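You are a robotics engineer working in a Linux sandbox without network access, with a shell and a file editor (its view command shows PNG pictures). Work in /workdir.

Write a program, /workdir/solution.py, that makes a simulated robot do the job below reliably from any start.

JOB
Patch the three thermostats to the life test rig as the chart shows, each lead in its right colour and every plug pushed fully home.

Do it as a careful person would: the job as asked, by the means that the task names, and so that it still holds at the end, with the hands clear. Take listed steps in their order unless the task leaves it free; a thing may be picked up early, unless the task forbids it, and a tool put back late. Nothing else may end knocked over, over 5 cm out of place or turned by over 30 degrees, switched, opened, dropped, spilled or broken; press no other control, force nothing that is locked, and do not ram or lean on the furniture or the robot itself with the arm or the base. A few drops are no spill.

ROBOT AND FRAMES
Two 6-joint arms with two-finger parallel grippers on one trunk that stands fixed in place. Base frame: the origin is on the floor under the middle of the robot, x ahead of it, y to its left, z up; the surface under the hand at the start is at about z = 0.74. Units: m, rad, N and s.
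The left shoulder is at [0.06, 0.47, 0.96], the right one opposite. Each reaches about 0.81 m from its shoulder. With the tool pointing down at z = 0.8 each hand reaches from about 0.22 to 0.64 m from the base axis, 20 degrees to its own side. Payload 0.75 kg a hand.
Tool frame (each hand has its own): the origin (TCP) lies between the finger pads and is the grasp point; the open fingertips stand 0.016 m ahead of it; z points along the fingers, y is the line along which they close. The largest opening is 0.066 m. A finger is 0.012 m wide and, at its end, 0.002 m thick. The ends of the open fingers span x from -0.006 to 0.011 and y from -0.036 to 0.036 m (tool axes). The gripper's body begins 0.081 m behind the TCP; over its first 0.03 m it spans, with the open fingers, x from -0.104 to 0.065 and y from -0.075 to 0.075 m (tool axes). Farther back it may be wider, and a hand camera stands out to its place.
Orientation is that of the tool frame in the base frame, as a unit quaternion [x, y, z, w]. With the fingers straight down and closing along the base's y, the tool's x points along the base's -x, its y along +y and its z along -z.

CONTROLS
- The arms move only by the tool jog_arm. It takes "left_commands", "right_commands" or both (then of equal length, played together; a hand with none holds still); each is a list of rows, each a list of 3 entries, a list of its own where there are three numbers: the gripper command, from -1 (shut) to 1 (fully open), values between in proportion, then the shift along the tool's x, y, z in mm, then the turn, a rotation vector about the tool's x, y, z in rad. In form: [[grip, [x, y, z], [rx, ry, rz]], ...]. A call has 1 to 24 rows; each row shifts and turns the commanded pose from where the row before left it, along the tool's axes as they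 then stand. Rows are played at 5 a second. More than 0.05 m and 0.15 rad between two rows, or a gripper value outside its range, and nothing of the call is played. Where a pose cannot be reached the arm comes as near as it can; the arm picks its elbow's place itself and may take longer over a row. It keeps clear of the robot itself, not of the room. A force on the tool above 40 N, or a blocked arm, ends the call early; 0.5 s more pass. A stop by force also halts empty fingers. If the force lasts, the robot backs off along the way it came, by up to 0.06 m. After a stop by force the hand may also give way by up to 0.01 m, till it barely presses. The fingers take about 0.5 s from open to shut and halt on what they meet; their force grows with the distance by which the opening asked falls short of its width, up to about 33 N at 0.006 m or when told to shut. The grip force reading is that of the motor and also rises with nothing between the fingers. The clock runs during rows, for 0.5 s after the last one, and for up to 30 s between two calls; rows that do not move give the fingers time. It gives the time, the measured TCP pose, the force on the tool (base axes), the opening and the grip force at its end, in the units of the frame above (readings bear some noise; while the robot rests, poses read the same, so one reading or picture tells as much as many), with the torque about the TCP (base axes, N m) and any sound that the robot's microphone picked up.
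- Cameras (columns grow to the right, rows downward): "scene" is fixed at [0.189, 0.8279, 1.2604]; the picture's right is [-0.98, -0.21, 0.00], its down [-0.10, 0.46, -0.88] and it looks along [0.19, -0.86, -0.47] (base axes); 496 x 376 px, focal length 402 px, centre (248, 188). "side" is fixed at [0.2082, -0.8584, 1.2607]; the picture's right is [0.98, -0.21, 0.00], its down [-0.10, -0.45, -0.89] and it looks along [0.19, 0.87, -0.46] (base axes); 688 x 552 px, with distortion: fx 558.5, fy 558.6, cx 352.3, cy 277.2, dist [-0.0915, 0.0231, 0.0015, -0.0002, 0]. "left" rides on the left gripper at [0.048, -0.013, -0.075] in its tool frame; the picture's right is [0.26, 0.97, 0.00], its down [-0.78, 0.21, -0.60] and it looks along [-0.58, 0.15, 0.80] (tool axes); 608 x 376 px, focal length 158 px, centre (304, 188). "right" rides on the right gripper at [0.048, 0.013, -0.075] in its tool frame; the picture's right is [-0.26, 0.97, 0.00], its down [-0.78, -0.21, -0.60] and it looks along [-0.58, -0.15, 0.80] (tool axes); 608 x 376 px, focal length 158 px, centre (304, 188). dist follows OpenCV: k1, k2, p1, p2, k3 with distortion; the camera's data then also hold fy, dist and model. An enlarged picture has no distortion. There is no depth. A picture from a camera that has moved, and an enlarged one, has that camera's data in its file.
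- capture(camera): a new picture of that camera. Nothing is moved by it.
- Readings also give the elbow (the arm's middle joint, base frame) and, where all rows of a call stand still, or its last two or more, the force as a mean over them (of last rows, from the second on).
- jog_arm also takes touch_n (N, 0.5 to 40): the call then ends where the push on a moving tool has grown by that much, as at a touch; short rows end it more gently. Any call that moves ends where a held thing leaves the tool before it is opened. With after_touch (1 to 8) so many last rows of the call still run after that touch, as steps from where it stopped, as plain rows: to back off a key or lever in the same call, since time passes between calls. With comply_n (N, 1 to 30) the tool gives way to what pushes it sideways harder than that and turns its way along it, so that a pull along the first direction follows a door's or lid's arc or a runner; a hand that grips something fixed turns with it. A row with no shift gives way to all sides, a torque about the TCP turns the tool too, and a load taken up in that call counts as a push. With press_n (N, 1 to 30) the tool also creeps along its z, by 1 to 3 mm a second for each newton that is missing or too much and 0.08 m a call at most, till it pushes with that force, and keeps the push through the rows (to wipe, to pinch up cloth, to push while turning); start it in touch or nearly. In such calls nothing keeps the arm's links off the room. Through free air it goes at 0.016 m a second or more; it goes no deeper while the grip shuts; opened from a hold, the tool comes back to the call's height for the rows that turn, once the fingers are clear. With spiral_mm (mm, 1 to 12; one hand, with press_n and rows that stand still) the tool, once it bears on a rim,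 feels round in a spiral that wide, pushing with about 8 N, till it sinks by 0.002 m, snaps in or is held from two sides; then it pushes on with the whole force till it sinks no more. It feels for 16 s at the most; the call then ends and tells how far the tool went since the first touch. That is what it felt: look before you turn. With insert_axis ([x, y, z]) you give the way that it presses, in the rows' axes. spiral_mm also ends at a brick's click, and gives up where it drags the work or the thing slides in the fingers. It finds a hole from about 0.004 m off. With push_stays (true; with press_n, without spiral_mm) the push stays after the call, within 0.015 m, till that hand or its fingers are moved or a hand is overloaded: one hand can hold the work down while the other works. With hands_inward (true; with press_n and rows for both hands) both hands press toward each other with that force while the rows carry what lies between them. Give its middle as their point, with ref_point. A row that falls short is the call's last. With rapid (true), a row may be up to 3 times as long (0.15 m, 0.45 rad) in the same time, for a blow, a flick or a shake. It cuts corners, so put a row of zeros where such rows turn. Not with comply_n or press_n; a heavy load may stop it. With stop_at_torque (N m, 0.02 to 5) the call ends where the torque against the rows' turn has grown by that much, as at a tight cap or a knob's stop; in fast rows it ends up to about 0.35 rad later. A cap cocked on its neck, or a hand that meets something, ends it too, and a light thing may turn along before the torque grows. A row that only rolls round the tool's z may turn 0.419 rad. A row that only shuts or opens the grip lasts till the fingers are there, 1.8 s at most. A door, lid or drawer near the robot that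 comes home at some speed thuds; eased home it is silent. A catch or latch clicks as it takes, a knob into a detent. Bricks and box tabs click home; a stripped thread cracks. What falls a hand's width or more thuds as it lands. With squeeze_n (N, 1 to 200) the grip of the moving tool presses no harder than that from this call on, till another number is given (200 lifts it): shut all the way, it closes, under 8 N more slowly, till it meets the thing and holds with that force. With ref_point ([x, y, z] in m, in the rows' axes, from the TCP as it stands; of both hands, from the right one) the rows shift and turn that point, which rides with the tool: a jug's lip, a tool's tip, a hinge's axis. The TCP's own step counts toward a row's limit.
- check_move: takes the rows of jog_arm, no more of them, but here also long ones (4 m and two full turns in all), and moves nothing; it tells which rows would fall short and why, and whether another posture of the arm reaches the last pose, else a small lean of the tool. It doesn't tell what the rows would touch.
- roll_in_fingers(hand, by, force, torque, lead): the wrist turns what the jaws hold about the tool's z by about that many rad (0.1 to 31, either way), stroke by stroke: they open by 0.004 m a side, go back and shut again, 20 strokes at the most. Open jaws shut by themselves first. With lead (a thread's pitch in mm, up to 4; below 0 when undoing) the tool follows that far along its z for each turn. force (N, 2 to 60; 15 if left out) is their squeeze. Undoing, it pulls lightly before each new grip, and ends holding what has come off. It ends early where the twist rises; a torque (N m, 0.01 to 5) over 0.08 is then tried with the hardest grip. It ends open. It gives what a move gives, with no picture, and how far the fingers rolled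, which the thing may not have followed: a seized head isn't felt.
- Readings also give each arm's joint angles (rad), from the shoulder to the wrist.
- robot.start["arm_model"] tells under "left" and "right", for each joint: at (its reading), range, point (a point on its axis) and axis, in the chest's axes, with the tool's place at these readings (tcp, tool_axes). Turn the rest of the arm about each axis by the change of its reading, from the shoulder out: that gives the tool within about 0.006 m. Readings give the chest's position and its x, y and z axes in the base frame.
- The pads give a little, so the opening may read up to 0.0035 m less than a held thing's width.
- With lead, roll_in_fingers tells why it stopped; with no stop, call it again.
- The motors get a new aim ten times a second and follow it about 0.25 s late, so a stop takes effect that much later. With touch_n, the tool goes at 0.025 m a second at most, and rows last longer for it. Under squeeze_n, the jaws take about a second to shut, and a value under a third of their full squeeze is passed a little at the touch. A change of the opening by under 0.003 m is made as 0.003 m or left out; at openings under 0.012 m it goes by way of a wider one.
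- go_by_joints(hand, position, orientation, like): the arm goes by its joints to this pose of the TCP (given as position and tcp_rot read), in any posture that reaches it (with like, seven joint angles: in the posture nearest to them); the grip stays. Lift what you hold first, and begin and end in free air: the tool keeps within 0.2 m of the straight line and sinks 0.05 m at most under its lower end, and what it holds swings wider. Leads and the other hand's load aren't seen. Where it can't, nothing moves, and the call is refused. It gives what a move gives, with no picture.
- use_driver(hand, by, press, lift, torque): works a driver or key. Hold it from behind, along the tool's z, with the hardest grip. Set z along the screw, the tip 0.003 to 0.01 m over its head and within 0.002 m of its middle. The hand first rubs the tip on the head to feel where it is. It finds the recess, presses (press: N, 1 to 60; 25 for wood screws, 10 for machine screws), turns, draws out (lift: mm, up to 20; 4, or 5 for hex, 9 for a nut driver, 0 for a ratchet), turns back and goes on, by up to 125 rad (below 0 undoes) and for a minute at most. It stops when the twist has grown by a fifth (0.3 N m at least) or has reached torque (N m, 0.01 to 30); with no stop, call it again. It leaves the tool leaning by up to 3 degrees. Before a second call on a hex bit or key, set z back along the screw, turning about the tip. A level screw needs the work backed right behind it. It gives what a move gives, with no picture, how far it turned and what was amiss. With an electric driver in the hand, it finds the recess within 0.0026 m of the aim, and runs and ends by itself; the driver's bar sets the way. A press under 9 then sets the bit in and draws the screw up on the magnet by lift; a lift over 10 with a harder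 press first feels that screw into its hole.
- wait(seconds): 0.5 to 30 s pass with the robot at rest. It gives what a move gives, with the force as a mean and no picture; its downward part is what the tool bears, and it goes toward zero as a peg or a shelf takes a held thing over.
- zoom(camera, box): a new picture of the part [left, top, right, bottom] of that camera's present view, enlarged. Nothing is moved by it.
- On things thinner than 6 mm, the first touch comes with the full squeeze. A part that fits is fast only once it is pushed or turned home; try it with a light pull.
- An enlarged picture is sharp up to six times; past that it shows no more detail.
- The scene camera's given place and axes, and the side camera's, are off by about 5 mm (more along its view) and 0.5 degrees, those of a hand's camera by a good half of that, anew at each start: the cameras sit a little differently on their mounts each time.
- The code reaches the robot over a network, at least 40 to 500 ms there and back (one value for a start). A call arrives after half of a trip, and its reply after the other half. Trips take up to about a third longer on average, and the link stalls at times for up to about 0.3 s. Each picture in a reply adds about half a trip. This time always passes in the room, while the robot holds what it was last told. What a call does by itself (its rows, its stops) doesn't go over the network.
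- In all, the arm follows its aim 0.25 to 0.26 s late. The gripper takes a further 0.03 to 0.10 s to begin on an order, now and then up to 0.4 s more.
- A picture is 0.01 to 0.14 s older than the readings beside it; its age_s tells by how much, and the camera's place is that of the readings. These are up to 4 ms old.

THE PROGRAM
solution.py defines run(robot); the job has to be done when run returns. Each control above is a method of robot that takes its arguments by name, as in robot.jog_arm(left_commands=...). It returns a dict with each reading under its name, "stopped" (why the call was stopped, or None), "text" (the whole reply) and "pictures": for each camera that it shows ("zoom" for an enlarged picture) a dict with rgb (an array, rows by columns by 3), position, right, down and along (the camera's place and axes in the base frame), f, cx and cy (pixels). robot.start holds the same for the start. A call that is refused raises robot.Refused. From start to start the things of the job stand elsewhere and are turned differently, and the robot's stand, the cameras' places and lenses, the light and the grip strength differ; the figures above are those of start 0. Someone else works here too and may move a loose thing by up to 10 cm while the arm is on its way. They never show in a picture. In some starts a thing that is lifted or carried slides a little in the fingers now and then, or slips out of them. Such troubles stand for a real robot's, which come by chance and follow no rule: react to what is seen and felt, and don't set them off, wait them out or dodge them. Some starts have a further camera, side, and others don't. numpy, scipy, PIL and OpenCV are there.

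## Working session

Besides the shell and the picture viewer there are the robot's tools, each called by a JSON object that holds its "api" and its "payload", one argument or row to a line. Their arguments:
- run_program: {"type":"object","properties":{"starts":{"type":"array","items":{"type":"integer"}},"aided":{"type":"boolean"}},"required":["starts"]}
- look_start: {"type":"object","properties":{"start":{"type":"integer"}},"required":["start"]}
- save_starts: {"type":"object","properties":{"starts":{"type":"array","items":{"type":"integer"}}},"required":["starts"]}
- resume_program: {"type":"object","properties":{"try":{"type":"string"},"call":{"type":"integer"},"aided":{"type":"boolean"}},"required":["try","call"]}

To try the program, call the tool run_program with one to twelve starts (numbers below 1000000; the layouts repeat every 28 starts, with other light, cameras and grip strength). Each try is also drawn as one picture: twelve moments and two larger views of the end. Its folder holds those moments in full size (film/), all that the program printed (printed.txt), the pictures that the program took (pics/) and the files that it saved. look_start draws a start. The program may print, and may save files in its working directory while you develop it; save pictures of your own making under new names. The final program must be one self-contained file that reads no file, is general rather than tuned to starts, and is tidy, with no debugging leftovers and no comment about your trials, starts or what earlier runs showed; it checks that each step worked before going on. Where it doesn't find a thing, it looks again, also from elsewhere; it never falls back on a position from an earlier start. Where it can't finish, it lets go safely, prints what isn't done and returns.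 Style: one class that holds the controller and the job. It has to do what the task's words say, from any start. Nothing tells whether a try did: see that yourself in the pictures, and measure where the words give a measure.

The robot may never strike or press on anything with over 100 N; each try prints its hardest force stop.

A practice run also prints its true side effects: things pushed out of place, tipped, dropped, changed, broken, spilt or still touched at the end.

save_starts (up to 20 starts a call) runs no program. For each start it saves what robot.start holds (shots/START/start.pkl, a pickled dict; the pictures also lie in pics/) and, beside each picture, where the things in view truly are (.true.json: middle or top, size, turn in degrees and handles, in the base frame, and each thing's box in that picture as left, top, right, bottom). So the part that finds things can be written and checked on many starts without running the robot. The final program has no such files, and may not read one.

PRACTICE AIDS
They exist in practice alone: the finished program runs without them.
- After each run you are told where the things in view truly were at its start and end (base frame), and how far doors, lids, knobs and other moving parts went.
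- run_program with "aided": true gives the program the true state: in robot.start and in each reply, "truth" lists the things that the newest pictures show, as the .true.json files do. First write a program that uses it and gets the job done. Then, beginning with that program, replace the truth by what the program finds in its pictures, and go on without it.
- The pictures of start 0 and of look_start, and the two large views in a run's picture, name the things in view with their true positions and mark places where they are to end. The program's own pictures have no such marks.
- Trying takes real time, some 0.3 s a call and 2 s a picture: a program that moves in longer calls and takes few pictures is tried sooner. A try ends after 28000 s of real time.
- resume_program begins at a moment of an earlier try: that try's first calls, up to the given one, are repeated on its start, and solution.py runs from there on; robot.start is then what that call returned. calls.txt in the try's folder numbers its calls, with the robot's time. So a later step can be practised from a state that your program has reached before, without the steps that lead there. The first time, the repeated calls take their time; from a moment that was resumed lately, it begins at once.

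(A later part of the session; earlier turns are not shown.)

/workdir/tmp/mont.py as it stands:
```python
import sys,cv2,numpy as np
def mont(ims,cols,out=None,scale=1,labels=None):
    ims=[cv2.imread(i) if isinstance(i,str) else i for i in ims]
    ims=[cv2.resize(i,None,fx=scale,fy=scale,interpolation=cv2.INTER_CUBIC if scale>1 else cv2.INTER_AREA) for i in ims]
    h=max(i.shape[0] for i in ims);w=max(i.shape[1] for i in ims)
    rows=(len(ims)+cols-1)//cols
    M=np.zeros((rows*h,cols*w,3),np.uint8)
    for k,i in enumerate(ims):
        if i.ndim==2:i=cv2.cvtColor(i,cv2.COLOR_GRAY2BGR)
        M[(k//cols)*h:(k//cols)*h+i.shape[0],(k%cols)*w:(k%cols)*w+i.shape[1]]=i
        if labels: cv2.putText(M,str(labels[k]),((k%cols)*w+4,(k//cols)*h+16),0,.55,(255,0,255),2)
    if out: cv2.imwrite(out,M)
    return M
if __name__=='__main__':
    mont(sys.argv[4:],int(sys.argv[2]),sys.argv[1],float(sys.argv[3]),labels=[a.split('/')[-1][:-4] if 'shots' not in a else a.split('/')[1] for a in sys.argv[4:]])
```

```bash
cd /workdir; python3 tmp/mont.py tmp/a.png 3 1 shots/{9,10,11,12,13,14,15,16,17}/pics/000_scene.png;  python3 tmp/mont.py tmp/b.png 4 0.85 shots/{18,19,20,21,22,23,24,25,26,27}/pics/000_scene.png; ls shots/*/pics/000_side.png | wc -l; python3 - <<'E'
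import pickle,json,glob
names=set()
for s in range(28):
    d=pickle.load(open(f'shots/{s}/start.pkl','rb'))
    print(s,list(d['pictures']),d['pictures']['scene']['position'],d['pictures']['scene']['f'],d['pictures']['left']['f'],d['pictures']['left']['rgb'].shape,'dist' in d['pictures']['left'],'dist' in d['pictures']['scene'],d['left_position'],d['right_position'],d['arm_model']['left']['point'][1],d['chest position'])
    for f in glob.glob(f'shots/{s}/pics/*.true.json'):
        for t in json.load(open(f))['things']: names.add(t['name'])
print(names)
E
```

```text
28
0 ['scene', 'right', 'left', 'side'] [0.189  0.8279 1.2604] 402.5 158.2 (376, 608, 3) False False [0.3664, 0.2016, 1.016] [0.3133, -0.164, 1.0395] [0.06, 0.47, 0.0] [0.0001, 0.0002, 0.9601]
1 ['scene', 'right', 'left', 'side'] [-0.1908 -1.4327  1.726 ] 516.5 158.2 (376, 608, 3) False False [0.2762, 0.087, 1.052] [0.2951, -0.1961, 1.1091] [0.06, 0.47, 0.0] [0.0002, 0.0, 0.9599]
2 ['scene', 'right', 'left', 'side'] [0.0298 0.7193 1.2463] 426.8 158.2 (376, 608, 3) False False [0.3356, 0.1121, 1.0445] [0.3768, -0.2543, 1.0191] [0.06, 0.47, 0.0] [-0.0, -0.0002, 0.9601]
3 ['scene', 'right', 'left', 'side'] [0.9666 0.1256 1.577 ] 460.3 158.2 (376, 608, 3) False False [0.3423, 0.0873, 0.9923] [0.3553, -0.2192, 1.0512] [0.06, 0.47, 0.0] [0.0001, 0.0, 0.96]
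4 ['scene', 'right', 'left', 'side'] [0.0604 0.7831 1.2288] 445.7 158.2 (376, 608, 3) False False [0.3139, 0.1637, 1.0495] [0.3385, -0.0979, 1.0416] [0.06, 0.47, 0.0] [0.0002, -0.0003, 0.96]
5 ['scene', 'right', 'left', 'side'] [ 0.2602 -0.8379  1.3888] 409.0 158.2 (376, 608, 3) False False [0.3358, 0.1102, 0.9924] [0.3892, -0.2343, 1.031] [0.06, 0.47, 0.0] [-0.0, -0.0001, 0.96]
6 ['scene', 'right', 'left', 'side'] [-0.0285  1.0648  1.4098] 516.5 158.2 (376, 608, 3) False False [0.3338, 0.116, 1.023] [0.3094, -0.1712, 1.0809] [0.06, 0.47, 0.0] [-0.0, 0.0001, 0.9599]
7 ['scene', 'right', 'left', 'side'] [ 0.854  -0.3332  1.6844] 427.8 158.2 (376, 608, 3) False False [0.3466, 0.0653, 0.9914] [0.3478, -0.2318, 1.0891] [0.06, 0.47, 0.0] [0.0001, -0.0001, 0.9601]
8 ['scene', 'right', 'left', 'side'] [0.148  0.8789 1.098 ] 466.0 158.2 (376, 608, 3) False False [0.3171, 0.1585, 1.0711] [0.3311, -0.1206, 1.0401] [0.06, 0.47, 0.0] [0.0, 0.0001, 0.96]
9 ['scene', 'right', 'left', 'side'] [ 0.0641 -0.8728  1.2691] 513.7 158.2 (376, 608, 3) False False [0.2799, 0.0743, 1.0663] [0.3993, -0.2929, 1.0598] [0.06, 0.47, 0.0] [0.0002, 0.0001, 0.9599]
10 ['scene', 'right', 'left', 'side'] [-0.1182  0.9314  1.4343] 516.5 158.2 (376, 608, 3) False False [0.2836, 0.0539, 1.0408] [0.3288, -0.2585, 1.0892] [0.06, 0.47, 0.0] [-0.0002, -0.0, 0.96]
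11 ['scene', 'right', 'left', 'side'] [ 0.8912 -0.0604  1.658 ] 464.3 158.2 (376, 608, 3) False False [0.3127, 0.1668, 1.0514] [0.3247, -0.1386, 1.0435] [0.06, 0.47, 0.0] [0.0001, 0.0001, 0.9599]
12 ['scene', 'right', 'left', 'side'] [0.3346 0.8109 1.1427] 442.7 158.2 (376, 608, 3) False False [0.332, 0.1203, 0.9924] [0.3241, -0.1394, 1.0287] [0.06, 0.47, 0.0] [0.0, 0.0, 0.96]
13 ['scene', 'right', 'left', 'side'] [ 0.1465 -0.887   1.1257] 465.4 158.2 (376, 608, 3) False False [0.2666, 0.1133, 1.0712] [0.3064, -0.177, 1.0824] [0.06, 0.47, 0.0] [0.0001, -0.0, 0.96]
14 ['scene', 'right', 'left', 'side'] [ 0.156  -0.8713  1.2302] 436.9 158.2 (376, 608, 3) False False [0.3225, 0.1443, 0.9935] [0.3094, -0.1717, 1.074] [0.06, 0.47, 0.0] [0.0001, 0.0002, 0.9599]
15 ['scene', 'right', 'left', 'side'] [0.114  0.7895 1.0763] 464.9 158.2 (376, 608, 3) False False [0.3342, 0.115, 1.0363] [0.324, -0.1409, 1.0518] [0.06, 0.47, 0.0] [0.0001, 0.0, 0.96]
16 ['scene', 'right', 'left', 'side'] [0.2228 0.7549 1.2815] 410.0 158.2 (376, 608, 3) False False [0.2806, 0.0681, 1.0514] [0.3887, -0.2373, 1.0248] [0.06, 0.47, 0.0] [-0.0, 0.0001, 0.9601]
17 ['scene', 'right', 'left', 'side'] [ 0.2283 -0.7694  1.3661] 394.0 158.2 (376, 608, 3) False False [0.3664, 0.2003, 1.0316] [0.3232, -0.1424, 0.9935] [0.06, 0.47, 0.0] [0.0001, -0.0001, 0.9599]
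18 ['scene', 'right', 'left', 'side'] [-0.2376  0.4365  1.407 ] 485.4 158.2 (376, 608, 3) False False [0.2861, 0.0461, 1.0683] [0.445, -0.3761, 1.0421] [0.06, 0.47, 0.0] [0.0001, 0.0001, 0.9598]
19 ['scene', 'right', 'left', 'side'] [0.1011 0.6819 1.2637] 420.7 158.2 (376, 608, 3) False False [0.3472, 0.0608, 0.992] [0.2836, -0.2128, 1.1198] [0.06, 0.47, 0.0] [0.0002, -0.0001, 0.9599]
20 ['scene', 'right', 'left', 'side'] [0.2271 0.7763 1.1828] 441.0 158.2 (376, 608, 3) False False [0.2798, 0.074, 1.0622] [0.3797, -0.1732, 0.993] [0.06, 0.47, 0.0] [0.0001, -0.0, 0.96]
21 ['scene', 'right', 'left', 'side'] [0.2764 0.7523 1.1421] 439.4 158.2 (376, 608, 3) False False [0.3436, 0.0798, 0.9924] [0.3474, -0.2321, 1.0565] [0.06, 0.47, 0.0] [-0.0001, -0.0001, 0.9599]
22 ['scene', 'right', 'left', 'side'] [0.1356 0.7646 1.1999] 417.8 158.2 (376, 608, 3) False False [0.3403, 0.0944, 0.9925] [0.4106, -0.2512, 1.0252] [0.06, 0.47, 0.0] [0.0001, 0.0001, 0.9601]
23 ['scene', 'right', 'left', 'side'] [ 0.0185 -0.7669  1.3594] 467.3 158.2 (376, 608, 3) False False [0.3489, 0.053, 1.0304] [0.2832, -0.2127, 1.1228] [0.06, 0.47, 0.0] [-0.0, 0.0001, 0.96]
24 ['scene', 'right', 'left', 'side'] [0.1372 0.7726 1.1692] 445.9 158.2 (376, 608, 3) False False [0.2753, 0.0906, 1.0555] [0.3523, -0.2247, 1.067] [0.06, 0.47, 0.0] [0.0, 0.0, 0.9601]
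25 ['scene', 'right', 'left', 'side'] [ 0.6554 -0.5889  1.6296] 389.6 158.2 (376, 608, 3) False False [0.3509, 0.0327, 0.9916] [0.32, -0.2698, 1.0914] [0.06, 0.47, 0.0] [-0.0, -0.0, 0.96]
26 ['scene', 'right', 'left', 'side'] [ 0.1279 -0.7318  1.4682] 441.1 158.2 (376, 608, 3) False False [0.2652, 0.1171, 1.0699] [0.2971, -0.1922, 1.0889] [0.06, 0.47, 0.0] [0.0, -0.0, 0.9599]
27 ['scene', 'right', 'left', 'side'] [-0.0263  1.059   1.3264] 516.5 158.2 (376, 608, 3) False False [0.3326, 0.1198, 0.9928] [0.3633, -0.2059, 1.051] [0.06, 0.47, 0.0] [0.0001, 0.0001, 0.9599]
{'red test lead', 'yellow test lead', 'blue test plug', 'yellow test plug', 'red test plug', 'blue test lead'}
```

View /workdir/tmp/a.png

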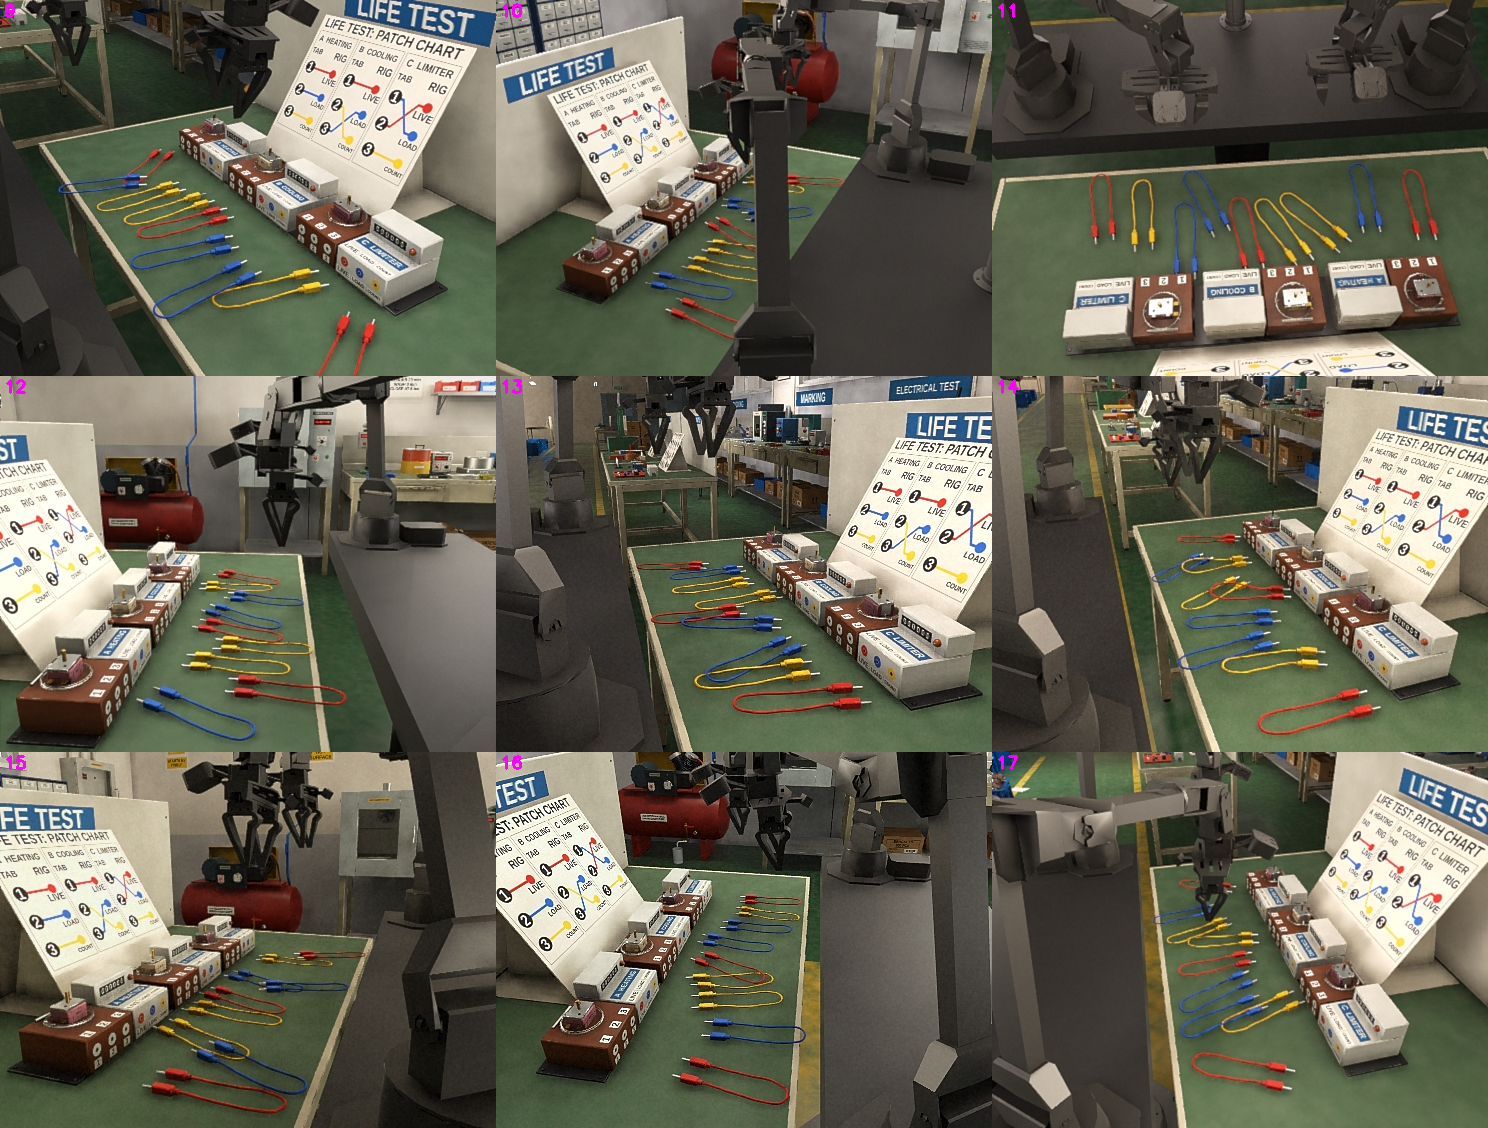

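View /workdir/tmp/b.png

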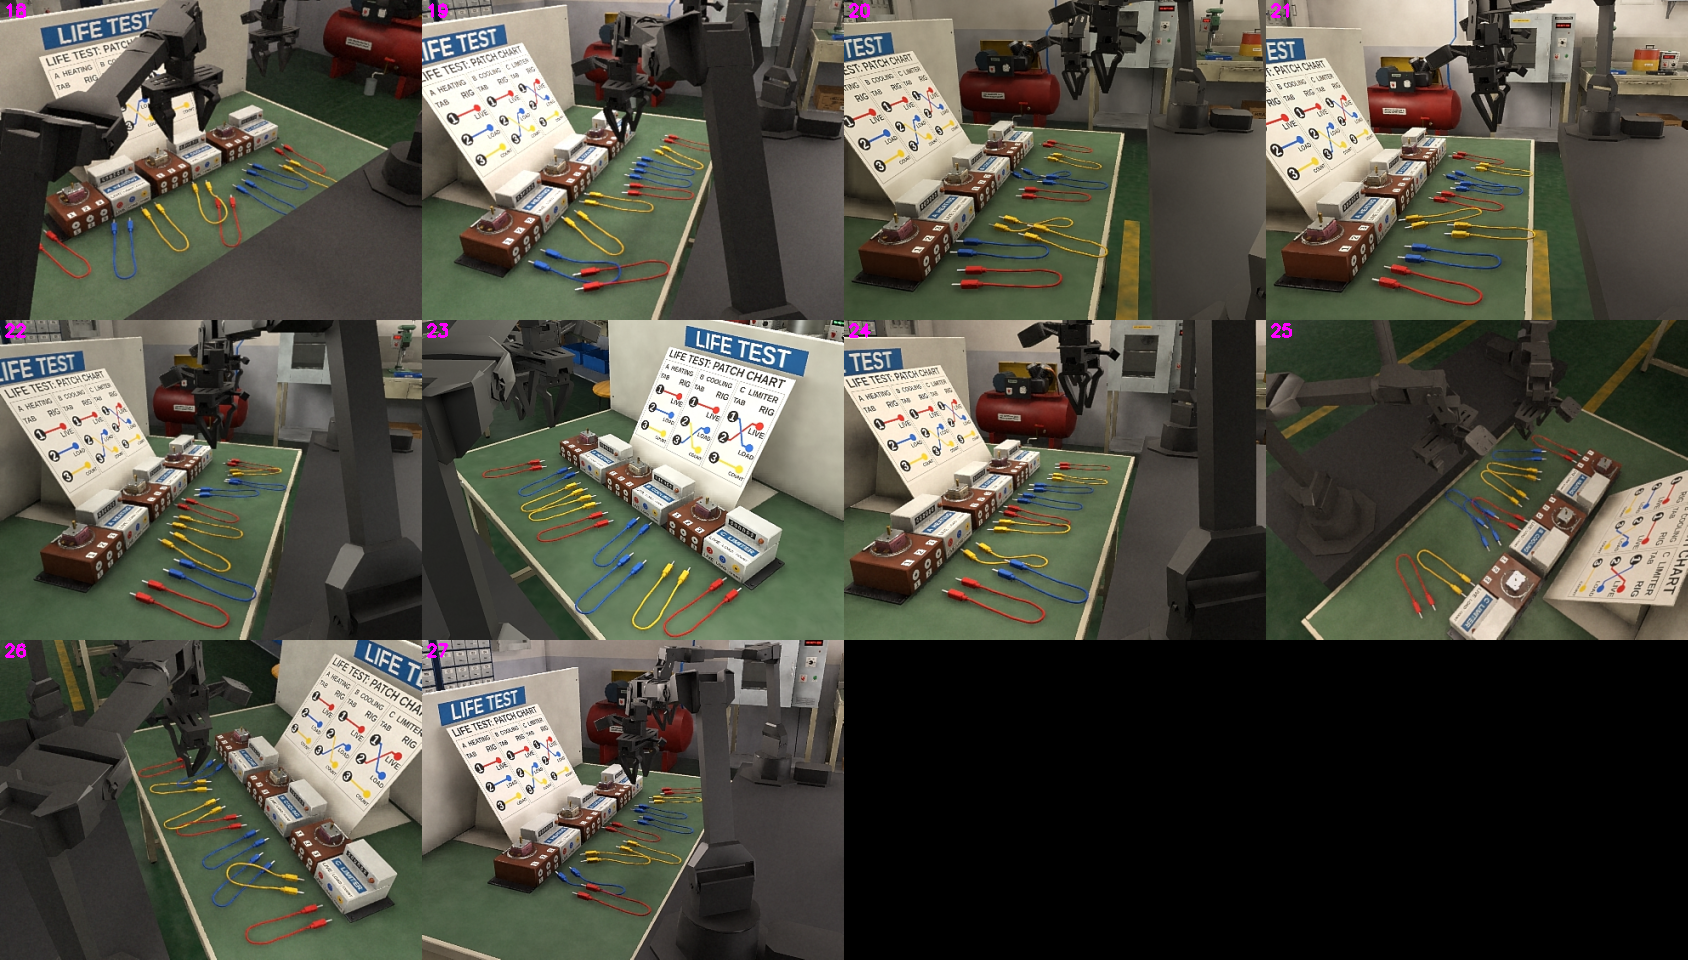

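```bash
cd /workdir; cat > solution.py <<'E'
import numpy as np, time, pickle
from scipy.spatial.transform import Rotation as Rot
def run(robot):
    s=robot.start
    print(list(s.keys()))
    t0=time.time()
    r=robot.zoom(camera='side',box=[430,300,610,450]); print(r['text']); print({k:(v if k!='rgb' else v.shape) for k,v in r['pictures']['zoom'].items()}, time.time()-t0)
    r=robot.zoom(camera='side',box=[470,90,688,330])
    r=robot.zoom(camera='side',box=[400,365,490,420]); print({k:(v if k!='rgb' else v.shape) for k,v in r['pictures']['zoom'].items()}, time.time()-t0)
    t0=time.time()
    r=robot.jog_arm(left_commands=[[1,[0,0,0],[0,0,0]]]*2); print(r['text'],list(r['pictures']),time.time()-t0)
    t0=time.time()
    r=robot.jog_arm(left_commands=[[1,[-10,0,30],[0,0,0]]]*5); print(r['text'],list(r['pictures']),time.time()-t0)
    t0=time.time()
    r=robot.jog_arm(left_commands=[[1,[0,0,0],[0,0,0]]]*2); print(r['text'],list(r['pictures']),time.time()-t0)
    r=robot.jog_arm(left_commands=[[1,[0,0,0],[0,0,0]]]*2); print(r['text'],list(r['pictures']),time.time()-t0)
    t0=time.time()
    r=robot.capture(camera='left'); print(r['text'],time.time()-t0)
    r=robot.jog_arm(left_commands=[[1,[-10,0,20],[0,0,0]]]*3); print(r['text'],list(r['pictures']),time.time()-t0)
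    r=robot.capture(camera='left')
    r=robot.capture(camera='side')
    r=robot.zoom(camera='left',box=[204,100,404,300]);print({k:(v if k!='rgb' else v.shape) for k,v in r['pictures']['zoom'].items()}, time.time()-t0)
    r=robot.zoom(camera='left',box=[0,0,608,376]);print({k:(v if k!='rgb' else v.shape) for k,v in r['pictures']['zoom'].items()}, time.time()-t0)
    r=robot.wait(seconds=1); print(r['text'])
    r=robot.check_move(left_commands=[[1,[-100,0,0],[0,0,0]]]*4); print(r['text'], r.keys())
E
```

```text
(no output)
```

{"api": "run_program", "payload": {
  "starts": [0],
  "aided": true
}}

```text
start 0: the program ran to its end; ended at 9 s after 15 calls; force stops 0; side effects: none; picture: runs/003_start0/film.png
truly, at the start (base frame, m): red test lead middle [0.367, 0.401, 0.743]; red test plug middle [0.465, 0.383, 0.746], turned -111.0 degrees; red test plug middle [0.452, 0.348, 0.746], turned -111.0 degrees; blue test lead middle [0.304, 0.297, 0.743]; blue test plug middle [0.402, 0.276, 0.746], turned -113.0 degrees; blue test plug middle [0.387, 0.241, 0.746], turned -113.0 degrees; yellow test lead middle [0.381, 0.224, 0.743]; yellow test plug middle [0.478, 0.238, 0.746], turned -123.0 degrees; yellow test plug middle [0.457, 0.206, 0.746], turned -123.0 degrees; red test lead middle [0.358, 0.03, 0.743]; red test plug middle [0.456, 0.009, 0.746], turned -113.0 degrees; red test plug middle [0.441, -0.026, 0.746], turned -113.0 degrees; blue test lead middle [0.306, -0.079, 0.743]; blue test plug middle [0.406, -0.068, 0.746], turned -95.0 degrees; blue test plug middle [0.403, -0.106, 0.746], turned -95.0 degrees; yellow test lead middle [0.368, 0.139, 0.743]
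truly, at the end (base frame, m): red test lead middle [0.367, 0.401, 0.743]; red test plug middle [0.465, 0.383, 0.746], turned -111.0 degrees; red test plug middle [0.452, 0.348, 0.746], turned -111.0 degrees; blue test lead middle [0.304, 0.297, 0.743]; blue test plug middle [0.402, 0.276, 0.746], turned -113.0 degrees; blue test plug middle [0.387, 0.241, 0.746], turned -113.0 degrees; yellow test lead middle [0.381, 0.224, 0.743]; yellow test plug middle [0.478, 0.238, 0.746], turned -123.0 degrees; yellow test plug middle [0.457, 0.206, 0.746], turned -123.0 degrees; red test lead middle [0.358, 0.03, 0.743]; red test plug middle [0.456, 0.009, 0.746], turned -113.0 degrees; red test plug middle [0.441, -0.026, 0.746], turned -113.0 degrees; blue test lead middle [0.306, -0.079, 0.743]; blue test plug middle [0.406, -0.068, 0.746], turned -95.0 degrees; blue test plug middle [0.403, -0.106, 0.746], turned -95.0 degrees; yellow test lead middle [0.368, 0.139, 0.743]
02, 0.9601]
chest axes: [[1.0, 0.0, 0.0], [0.0, 1.0, 0.0], [0.0, 0.0, 1.0]] [] 1.3058621883392334
taken 0.6768171787261963
t: 6.7
left_position: [0.4403, 0.2031, 0.8064]
left_tcp_rot: [0.001, 1.0, 0.008, -0.008]
left_ft_force: [-8.3, 4.8, 2.2]
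left_moment: [-0.02, 0.16, 0.18]
left_opening: 0.066
left_finger_force: 0.1
left_joint angles: [0.613, 0.606, 0.0, 1.557, -0.003, 1.004, 0.613]
left_elbow: [0.24, 0.344, 1.1729]
right_position: [0.3132, -0.1638, 1.0395]
right_tcp_rot: [-0.002, 1.0, -0.008, -0.008]
right_ft_force: [0.2, 0.8, -0.2]
right_moment: [-0.07, 0.04, -0.02]
right_opening: 0.066
right_finger_force: 0.0
right_joint angles: [0.88, 0.143, 0.0, 1.459, 0.002, 1.562, 0.874]
right_elbow: [0.1251, -0.3921, 1.2479]
left joints allow a turn about the tool's z of: [3.665, -2.443]
chest position: [0.0001, 0.0002, 0.9601]
chest axes: [[1.0, 0.0, 0.0], [0.0, 1.0, 0.0], [0.0, 0.0, 1.0]] [] 1.507533311843872
{'position': array([0.3937, 0.1902, 0.8813]), 'right': array([-0.2531,  0.9673,  0.0203]), 'down': array([0.7858, 0.1933, 0.5874]), 'along': array([ 0.5642,  0.1646, -0.809 ]), 'f': 297.5, 'cx': 304.0, 'cy': 165.4, 'age_s': 0.021, 'rgb': (376, 608, 3)} 3.2422332763671875
{'position': array([0.3937, 0.1902, 0.8813]), 'right': array([-0.2531,  0.9673,  0.0202]), 'down': array([0.7858, 0.1933, 0.5874]), 'along': array([ 0.5643,  0.1645, -0.809 ]), 'f': 158.2, 'cx': 304.0, 'cy': 188.0, 'age_s': 0.024, 'rgb': (376, 608, 3)} 3.6615419387817383
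t: 9.0
left_position: [0.4411, 0.2029, 0.806]
left_tcp_rot: [0.001, 1.0, 0.008, -0.007]
left_ft_force: [-6.7, 4.6, 2.7]
left_mean force: [-7.75, 4.34, 2.08]
left_moment: [0.02, 0.11, 0.14]
left_opening: 0.066
left_finger_force: 0.0
left_joint angles: [0.613, 0.607, 0.0, 1.553, -0.003, 1.002, 0.613]
left_elbow: [0.2399, 0.343, 1.1722]
right_position: [0.3132, -0.1638, 1.0395]
right_tcp_rot: [-0.002, 1.0, -0.008, -0.008]
right_ft_force: [0.6, -0.1, 0.6]
right_mean force: [0.22, 0.49, 0.33]
right_moment: [-0.07, -0.02, -0.04]
right_opening: 0.066
right_finger_force: 0.0
right_joint angles: [0.88, 0.143, 0.0, 1.459, 0.002, 1.562, 0.874]
right_elbow: [0.1251, -0.3921, 1.2479]
chest position: [0.0001, 0.0002, 0.9601]
chest axes: [[1.0, 0.0, 0.0], [0.0, 1.0, 0.0], [0.0, 0.0, 1.0]]
left hand would fall short: row 2, 3, 4 (row 2: joint 2 at its end (1 is at the shoulder); short by 0.048 m and 0.0 rad; no clear posture reaches the last pose from here) dict_keys(['stopped', 'text', 'left hand would fall short', 'truth', 'pictures'])
```

```bash
cd /workdir; ls runs/003_start0 runs/003_start0/*/; cat runs/003_start0/calls.txt; grep -v -E "^(right_|chest)" runs/003_start0/printed.txt | head -90; python3 tmp/mont.py tmp/a.png 3 1 runs/003_start0/pics/*.png
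```

```text
runs/003_start0:
calls.txt
film
film.png
pics
printed.txt
solution.py

runs/003_start0/film/:
00_0s.png
01_0s.png
02_0s.png
03_5s.png
04_5s.png
05_5s.png
06_5s.png
07_5s.png
08_5s.png
09_9s.png
10_9s.png
11_9s.png

runs/003_start0/pics/:
000_left.json
000_left.png
000_right.json
000_right.png
000_scene.json
000_scene.png
000_side.json
000_side.png
001_zoom.json
001_zoom.png
002_zoom.json
002_zoom.png
003_zoom.json
003_zoom.png
009_left.json
009_left.png
011_left.json
011_left.png
012_side.json
012_side.png
013_zoom.json
013_zoom.png
014_zoom.json
014_zoom.png
1 0.1 s zoom
2 0.5 s zoom
3 0.6 s zoom
4 1.7 s jog_arm
5 3.3 s jog_arm
6 4.3 s jog_arm
7 5.3 s jog_arm
8 5.4 s capture
9 6.7 s jog_arm
10 6.8 s capture
11 7.0 s capture
12 7.1 s zoom
13 7.3 s zoom
14 9.0 s wait
15 9.1 s check_move
['stopped', 'text', 't', 'left_position', 'left_tcp_rot', 'left_ft_force', 'left_moment', 'left_opening', 'left_finger_force', 'left_joint angles', 'left_elbow', 'right_position', 'right_tcp_rot', 'right_ft_force', 'right_moment', 'right_opening', 'right_finger_force', 'right_joint angles', 'right_elbow', 'chest position', 'chest axes', 'truth', 'pictures', 'arm_model']
3.55 times; it has an f, cx and cy of its own
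{'position': array([ 0.2082, -0.8584,  1.2607]), 'right': array([ 0.9777, -0.2101,  0.    ]), 'down': array([-0.096 , -0.4465, -0.8896]), 'along': array([ 0.1869,  0.8697, -0.4567]), 'f': 1981.6, 'cx': -263.8, 'cy': -81.0, 'age_s': 0.043, 'rgb': (548, 688, 3)} 0.8897814750671387
{'position': array([ 0.2082, -0.8584,  1.2607]), 'right': array([ 0.9777, -0.2101,  0.    ]), 'down': array([-0.096 , -0.4465, -0.8896]), 'along': array([ 0.1869,  0.8697, -0.4567]), 'f': 4205.5, 'cx': -360.3, 'cy': -600.5, 'age_s': 0.04, 'rgb': (548, 688, 3)} 2.468101739883423
t: 1.7
left_position: [0.3668, 0.2018, 1.0159]
left_tcp_rot: [0.002, 1.0, 0.008, -0.006]
left_ft_force: [3.3, -2.3, 2.5]
left_mean force: [2.51, -1.72, 1.47]
left_moment: [0.02, 0.16, -0.03]
left_opening: 0.066
left_finger_force: 0.2
left_joint angles: [0.721, 0.182, 0.0, 1.484, -0.003, 1.496, 0.716]
left_elbow: [0.1451, 0.3961, 1.2438]
left joints allow a turn about the tool's z of: [3.665, -2.269]
t: 3.3
left_position: [0.4133, 0.2004, 0.8706]
left_tcp_rot: [0.002, 1.0, 0.004, -0.003]
left_ft_force: [1.2, -2.5, 2.8]
left_moment: [-0.02, 0.16, 0.2]
left_opening: 0.066
left_finger_force: 0.1
left_joint angles: [0.653, 0.431, 0.0, 1.614, -0.003, 1.105, 0.651]
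left_elbow: [0.203, 0.3611, 1.2079]
left joints allow a turn about the tool's z of: [3.665, -2.269]
t: 4.3
left_position: [0.4135, 0.2006, 0.87]
left_tcp_rot: [0.002, 1.0, 0.004, -0.002]
left_ft_force: [-0.7, -1.1, 3.7]
left_mean force: [-0.03, -0.78, 3.27]
left_moment: [0.0, 0.16, 0.15]
left_opening: 0.066
left_finger_force: 0.1
left_joint angles: [0.653, 0.433, 0.0, 1.616, -0.003, 1.103, 0.651]
left_elbow: [0.2031, 0.3611, 1.207]
left joints allow a turn about the tool's z of: [3.665, -2.269]
t: 5.3
left_position: [0.4134, 0.2007, 0.8698]
left_tcp_rot: [0.002, 1.0, 0.004, -0.003]
left_ft_force: [-0.4, -0.1, 3.2]
left_mean force: [-0.18, -0.5, 3.14]
left_moment: [0.02, 0.13, 0.15]
left_opening: 0.066
left_finger_force: 0.1
left_joint angles: [0.653, 0.433, 0.0, 1.616, -0.003, 1.103, 0.651]
left_elbow: [0.2031, 0.3611, 1.207]
left joints allow a turn about the tool's z of: [3.665, -2.269]
taken 0.6768171787261963
t: 6.7
left_position: [0.4403, 0.2031, 0.8064]
left_tcp_rot: [0.001, 1.0, 0.008, -0.008]
left_ft_force: [-8.3, 4.8, 2.2]
left_moment: [-0.02, 0.16, 0.18]
left_opening: 0.066
left_finger_force: 0.1
left_joint angles: [0.613, 0.606, 0.0, 1.557, -0.003, 1.004, 0.613]
left_elbow: [0.24, 0.344, 1.1729]
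left joints allow a turn about the tool's z of: [3.665, -2.443]
{'position': array([0.3937, 0.1902, 0.8813]), 'right': array([-0.2531,  0.9673,  0.0203]), 'down': array([0.7858, 0.1933, 0.5874]), 'along': array([ 0.5642,  0.1646, -0.809 ]), 'f': 297.5, 'cx': 304.0, 'cy': 165.4, 'age_s': 0.021, 'rgb': (376, 608, 3)} 3.2422332763671875
{'position': array([0.3937, 0.1902, 0.8813]), 'right': array([-0.2531,  0.9673,  0.0202]), 'down': array([0.7858, 0.1933, 0.5874]), 'along': array([ 0.5643,  0.1645, -0.809 ]), 'f': 158.2, 'cx': 304.0, 'cy': 188.0, 'age_s': 0.024, 'rgb': (376, 608, 3)} 3.6615419387817383
t: 9.0
left_position: [0.4411, 0.2029, 0.806]
left_tcp_rot: [0.001, 1.0, 0.008, -0.007]
left_ft_force: [-6.7, 4.6, 2.7]
left_mean force: [-7.75, 4.34, 2.08]
left_moment: [0.02, 0.11, 0.14]
left_opening: 0.066
left_finger_force: 0.0
left_joint angles: [0.613, 0.607, 0.0, 1.553, -0.003, 1.002, 0.613]
left_elbow: [0.2399, 0.343, 1.1722]
left hand would fall short: row 2, 3, 4 (row 2: joint 2 at its end (1 is at the shoulder); short by 0.048 m and 0.0 rad; no clear posture reaches the last pose from here) dict_keys(['stopped', 'text', 'left hand would fall short', 'truth', 'pictures'])
```

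View /workdir/tmp/a.png

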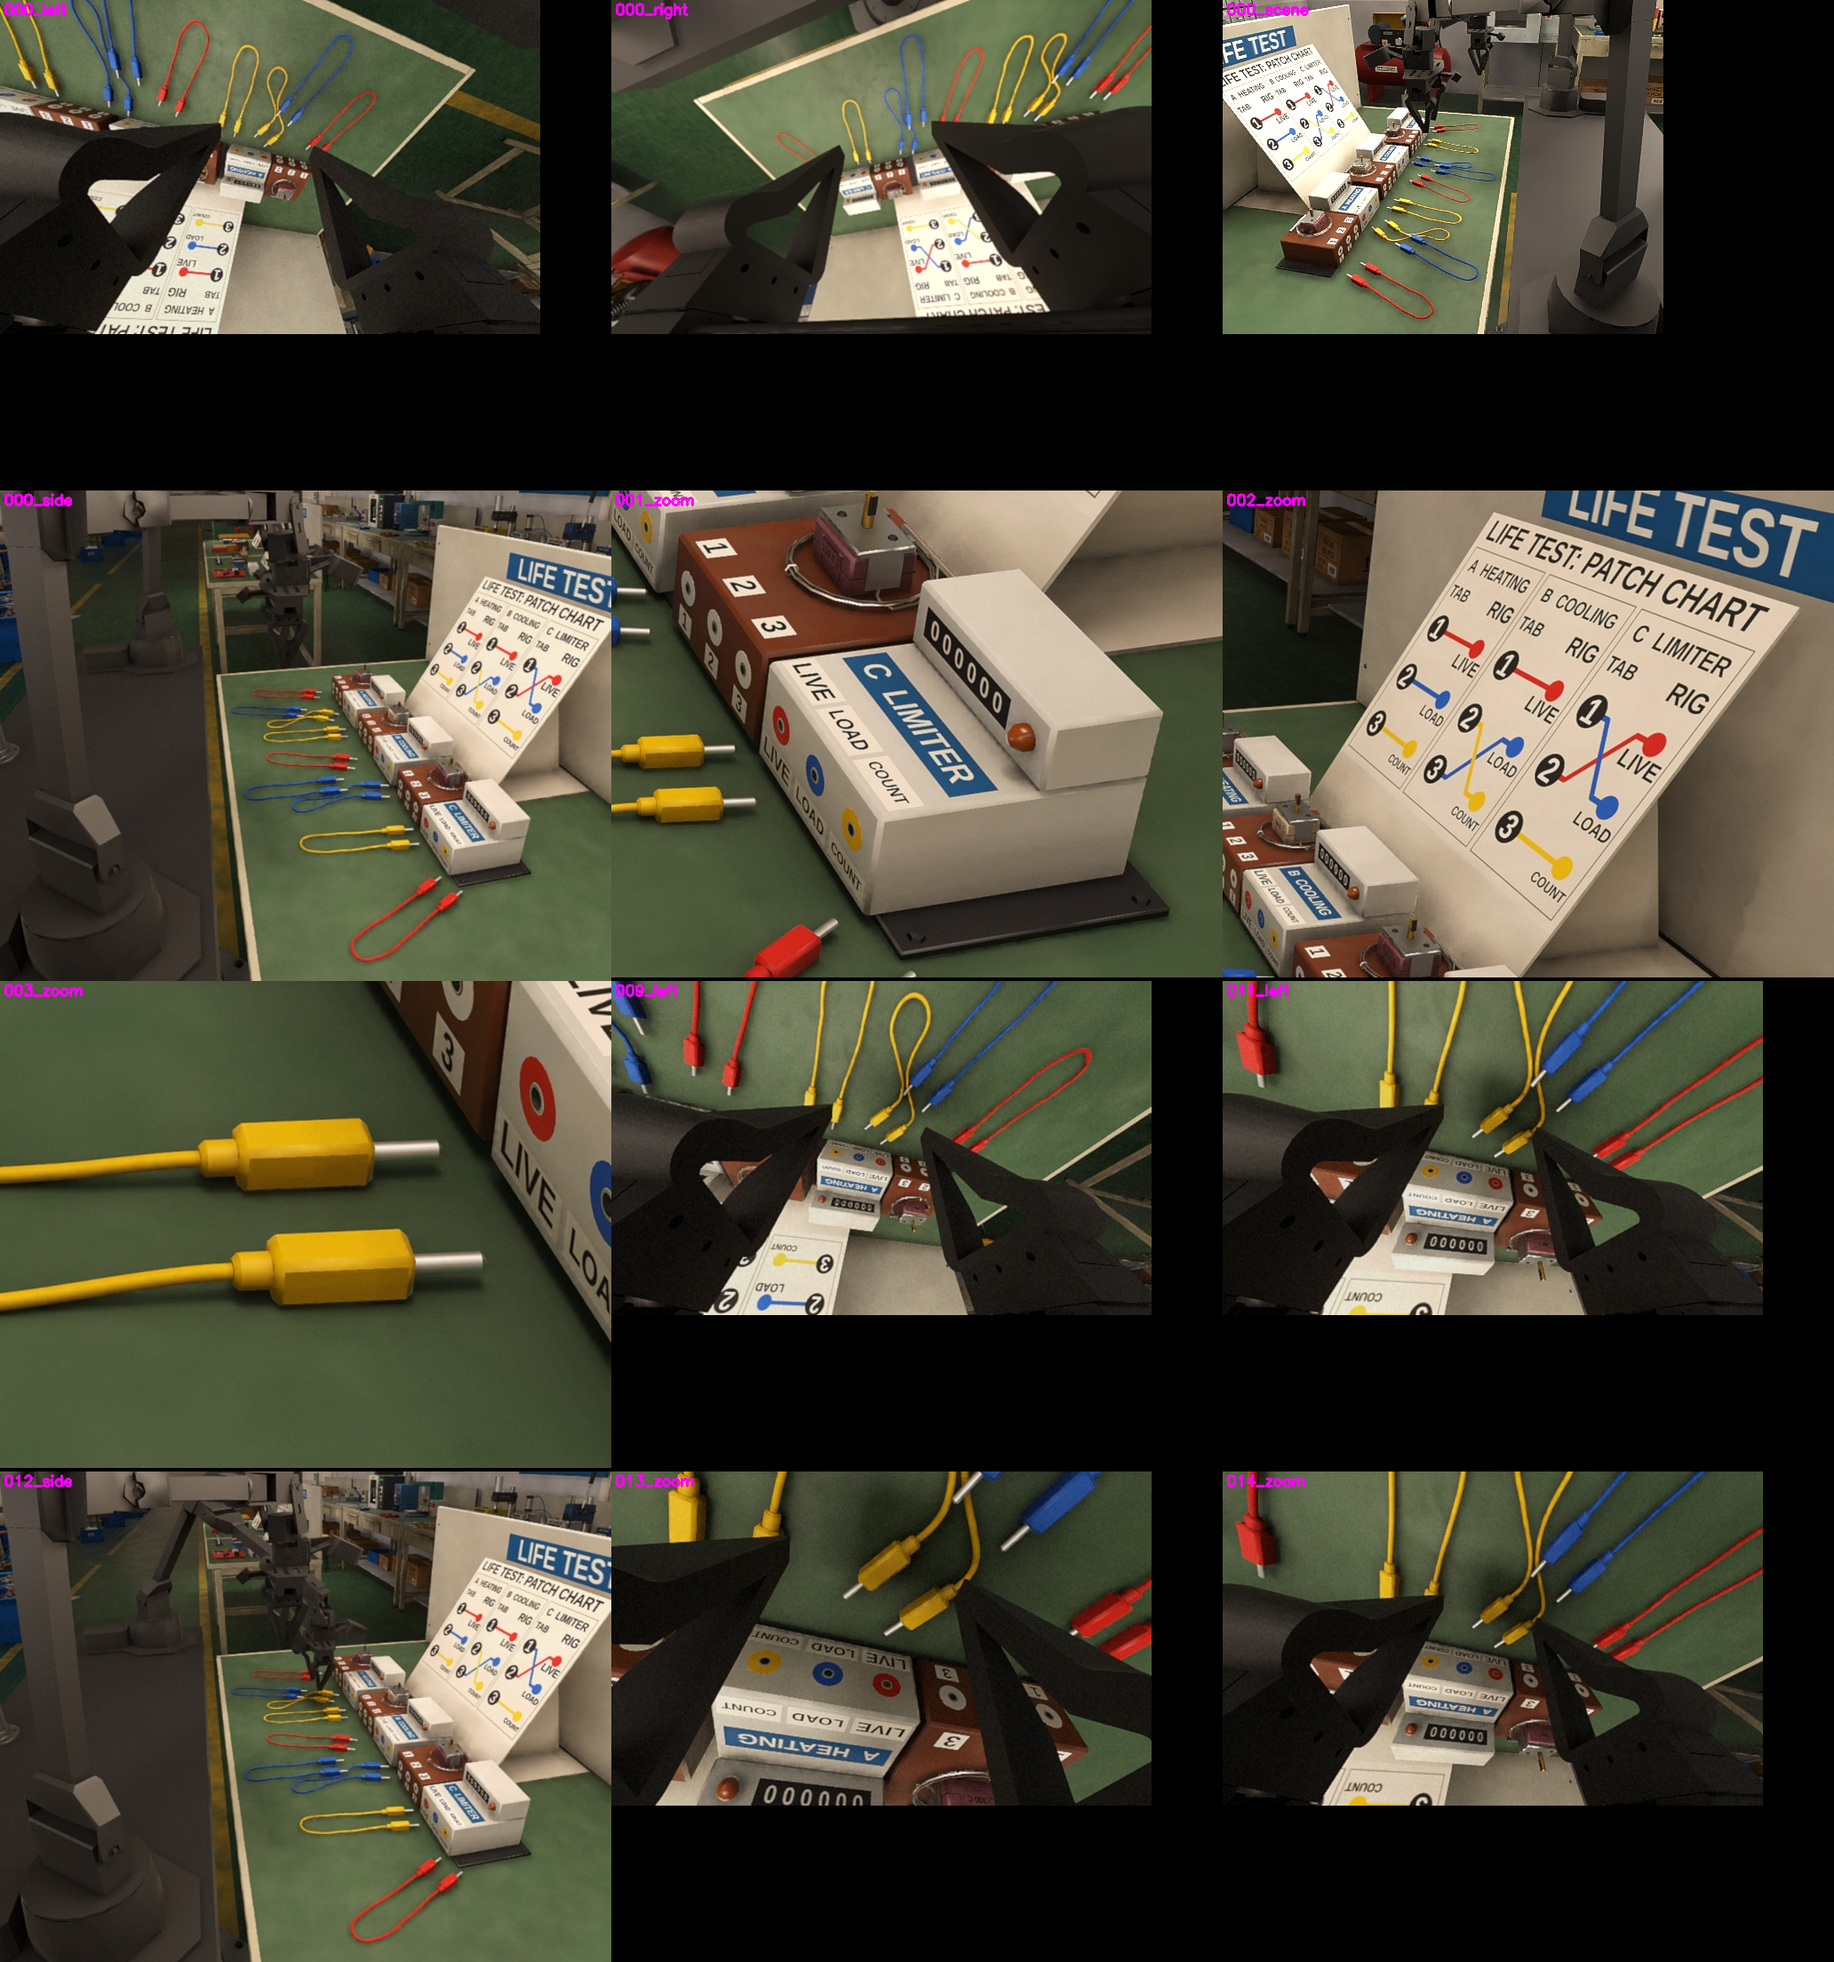

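```bash
cd /workdir; cat > lib0.py <<'E'
import numpy as np, time, pickle
from scipy.spatial.transform import Rotation as Rot
np.set_printoptions(precision=4,suppress=True,linewidth=200)
def Rdown(yaw=0,pitch=0):
    return Rot.from_euler('z',yaw).as_matrix()@Rot.from_euler('y',-pitch).as_matrix()@np.diag([-1.,1,-1])
class X:
    def __init__(s,robot):
        s.robot=robot; s.r=robot.start; s.g={'left':1,'right':1}; s.log=[]
    def pose(s,h): return np.array(s.r[h+'_position']),Rot.from_quat(s.r[h+'_tcp_rot']).as_matrix()
    def jog(s,h,rows,**k):
        s.r=s.robot.jog_arm(**{h+'_commands':rows},**k); s.log.append(('jog',h,rows,k,s.r))
        if s.r['stopped']: print('STOP',s.r['stopped'])
        return s.r
    def rel(s,h,d,w=(0,0,0),step=.03,still=0,**k):
        p,R=s.pose(h); d=np.array(d,float); w=np.array(w,float)
        n=int(max(1,np.ceil(np.linalg.norm(d)/step),np.ceil(np.linalg.norm(w)/.12)))
        rows=[]
        for i in range(n):
            Ri=Rot.from_rotvec(w*i/n).as_matrix()@R
            rows.append([s.g[h],(Ri.T@d/n*1000).tolist(),(Ri.T@w/n).tolist()])
        rows+=[[s.g[h],[0,0,0],[0,0,0]]]*still
        return s.jog(h,rows,**k)
    def go(s,h,p,R,it=1,**k):
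        for i in range(it):
            p0,R0=s.pose(h)
            s.rel(h,np.array(p)-p0,Rot.from_matrix(R@R0.T).as_rotvec(),**k)
            p0,R0=s.pose(h)
            print(' go err',(p0-p)*1000,np.degrees(Rot.from_matrix(R0@R.T).as_rotvec()),'F',s.r[h+'_ft_force'])
    def grip(s,h,g,n=2,**k):
        s.g[h]=g; return s.jog(h,[[g,[0,0,0],[0,0,0]]]*n,**k)
    def cap(s,c,box=None):
        r=s.robot.capture(camera=c) if box is None else s.robot.zoom(camera=c,box=box)
        s.log.append(('cap',c,box,r,s.r)); return r
    def show(s,h,tag=''):
        p,R=s.pose(h); print(tag,p,np.degrees(Rot.from_matrix(R@Rdown().T).as_rotvec()).round(1),'F',s.r[h+'_ft_force'],s.r.get(h+'_mean force'),'M',s.r[h+'_moment'],'o',s.r[h+'_opening'],s.r[h+'_finger_force'],'q',s.r[h+'_joint angles'])
    def save(s): pickle.dump(s.log,open('log.pkl','wb'))
E
cat > e.py <<'E'
def run(robot):
    import os; print(os.getcwd(), os.path.exists('/workdir/lib0.py'))
    x=X(robot); h='left'
    print(str(robot.start['truth'])[:300])
    yaw=np.radians(-21); R=Rdown(yaw)
    c=np.array([0.452,0.348,0.746]); 
    x.go(h,c+[0,0,.12],R,it=2); x.cap(h)
    for d in ([1,0,0],[-1,0,0],[0,1,0],[0,-1,0],[0,0,1],[0,0,-1]):
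        for i in range(6):
            x.rel(h,np.array(d)*.002); x.show(h,str(d))
    x.grip(h,0); x.show(h); x.cap(h)
    x.go(h,c+[0,0,.06],R,it=2); x.cap(h)
    x.grip(h,-1); x.show(h); x.cap(h); x.cap(h,[244,100,364,200])
    x.grip(h,-.5); x.show(h); x.cap(h)
    x.grip(h,0); x.show(h); x.cap(h)
    x.save()
E
cat lib0.py e.py > solution.py
```

```text
(no output)
```

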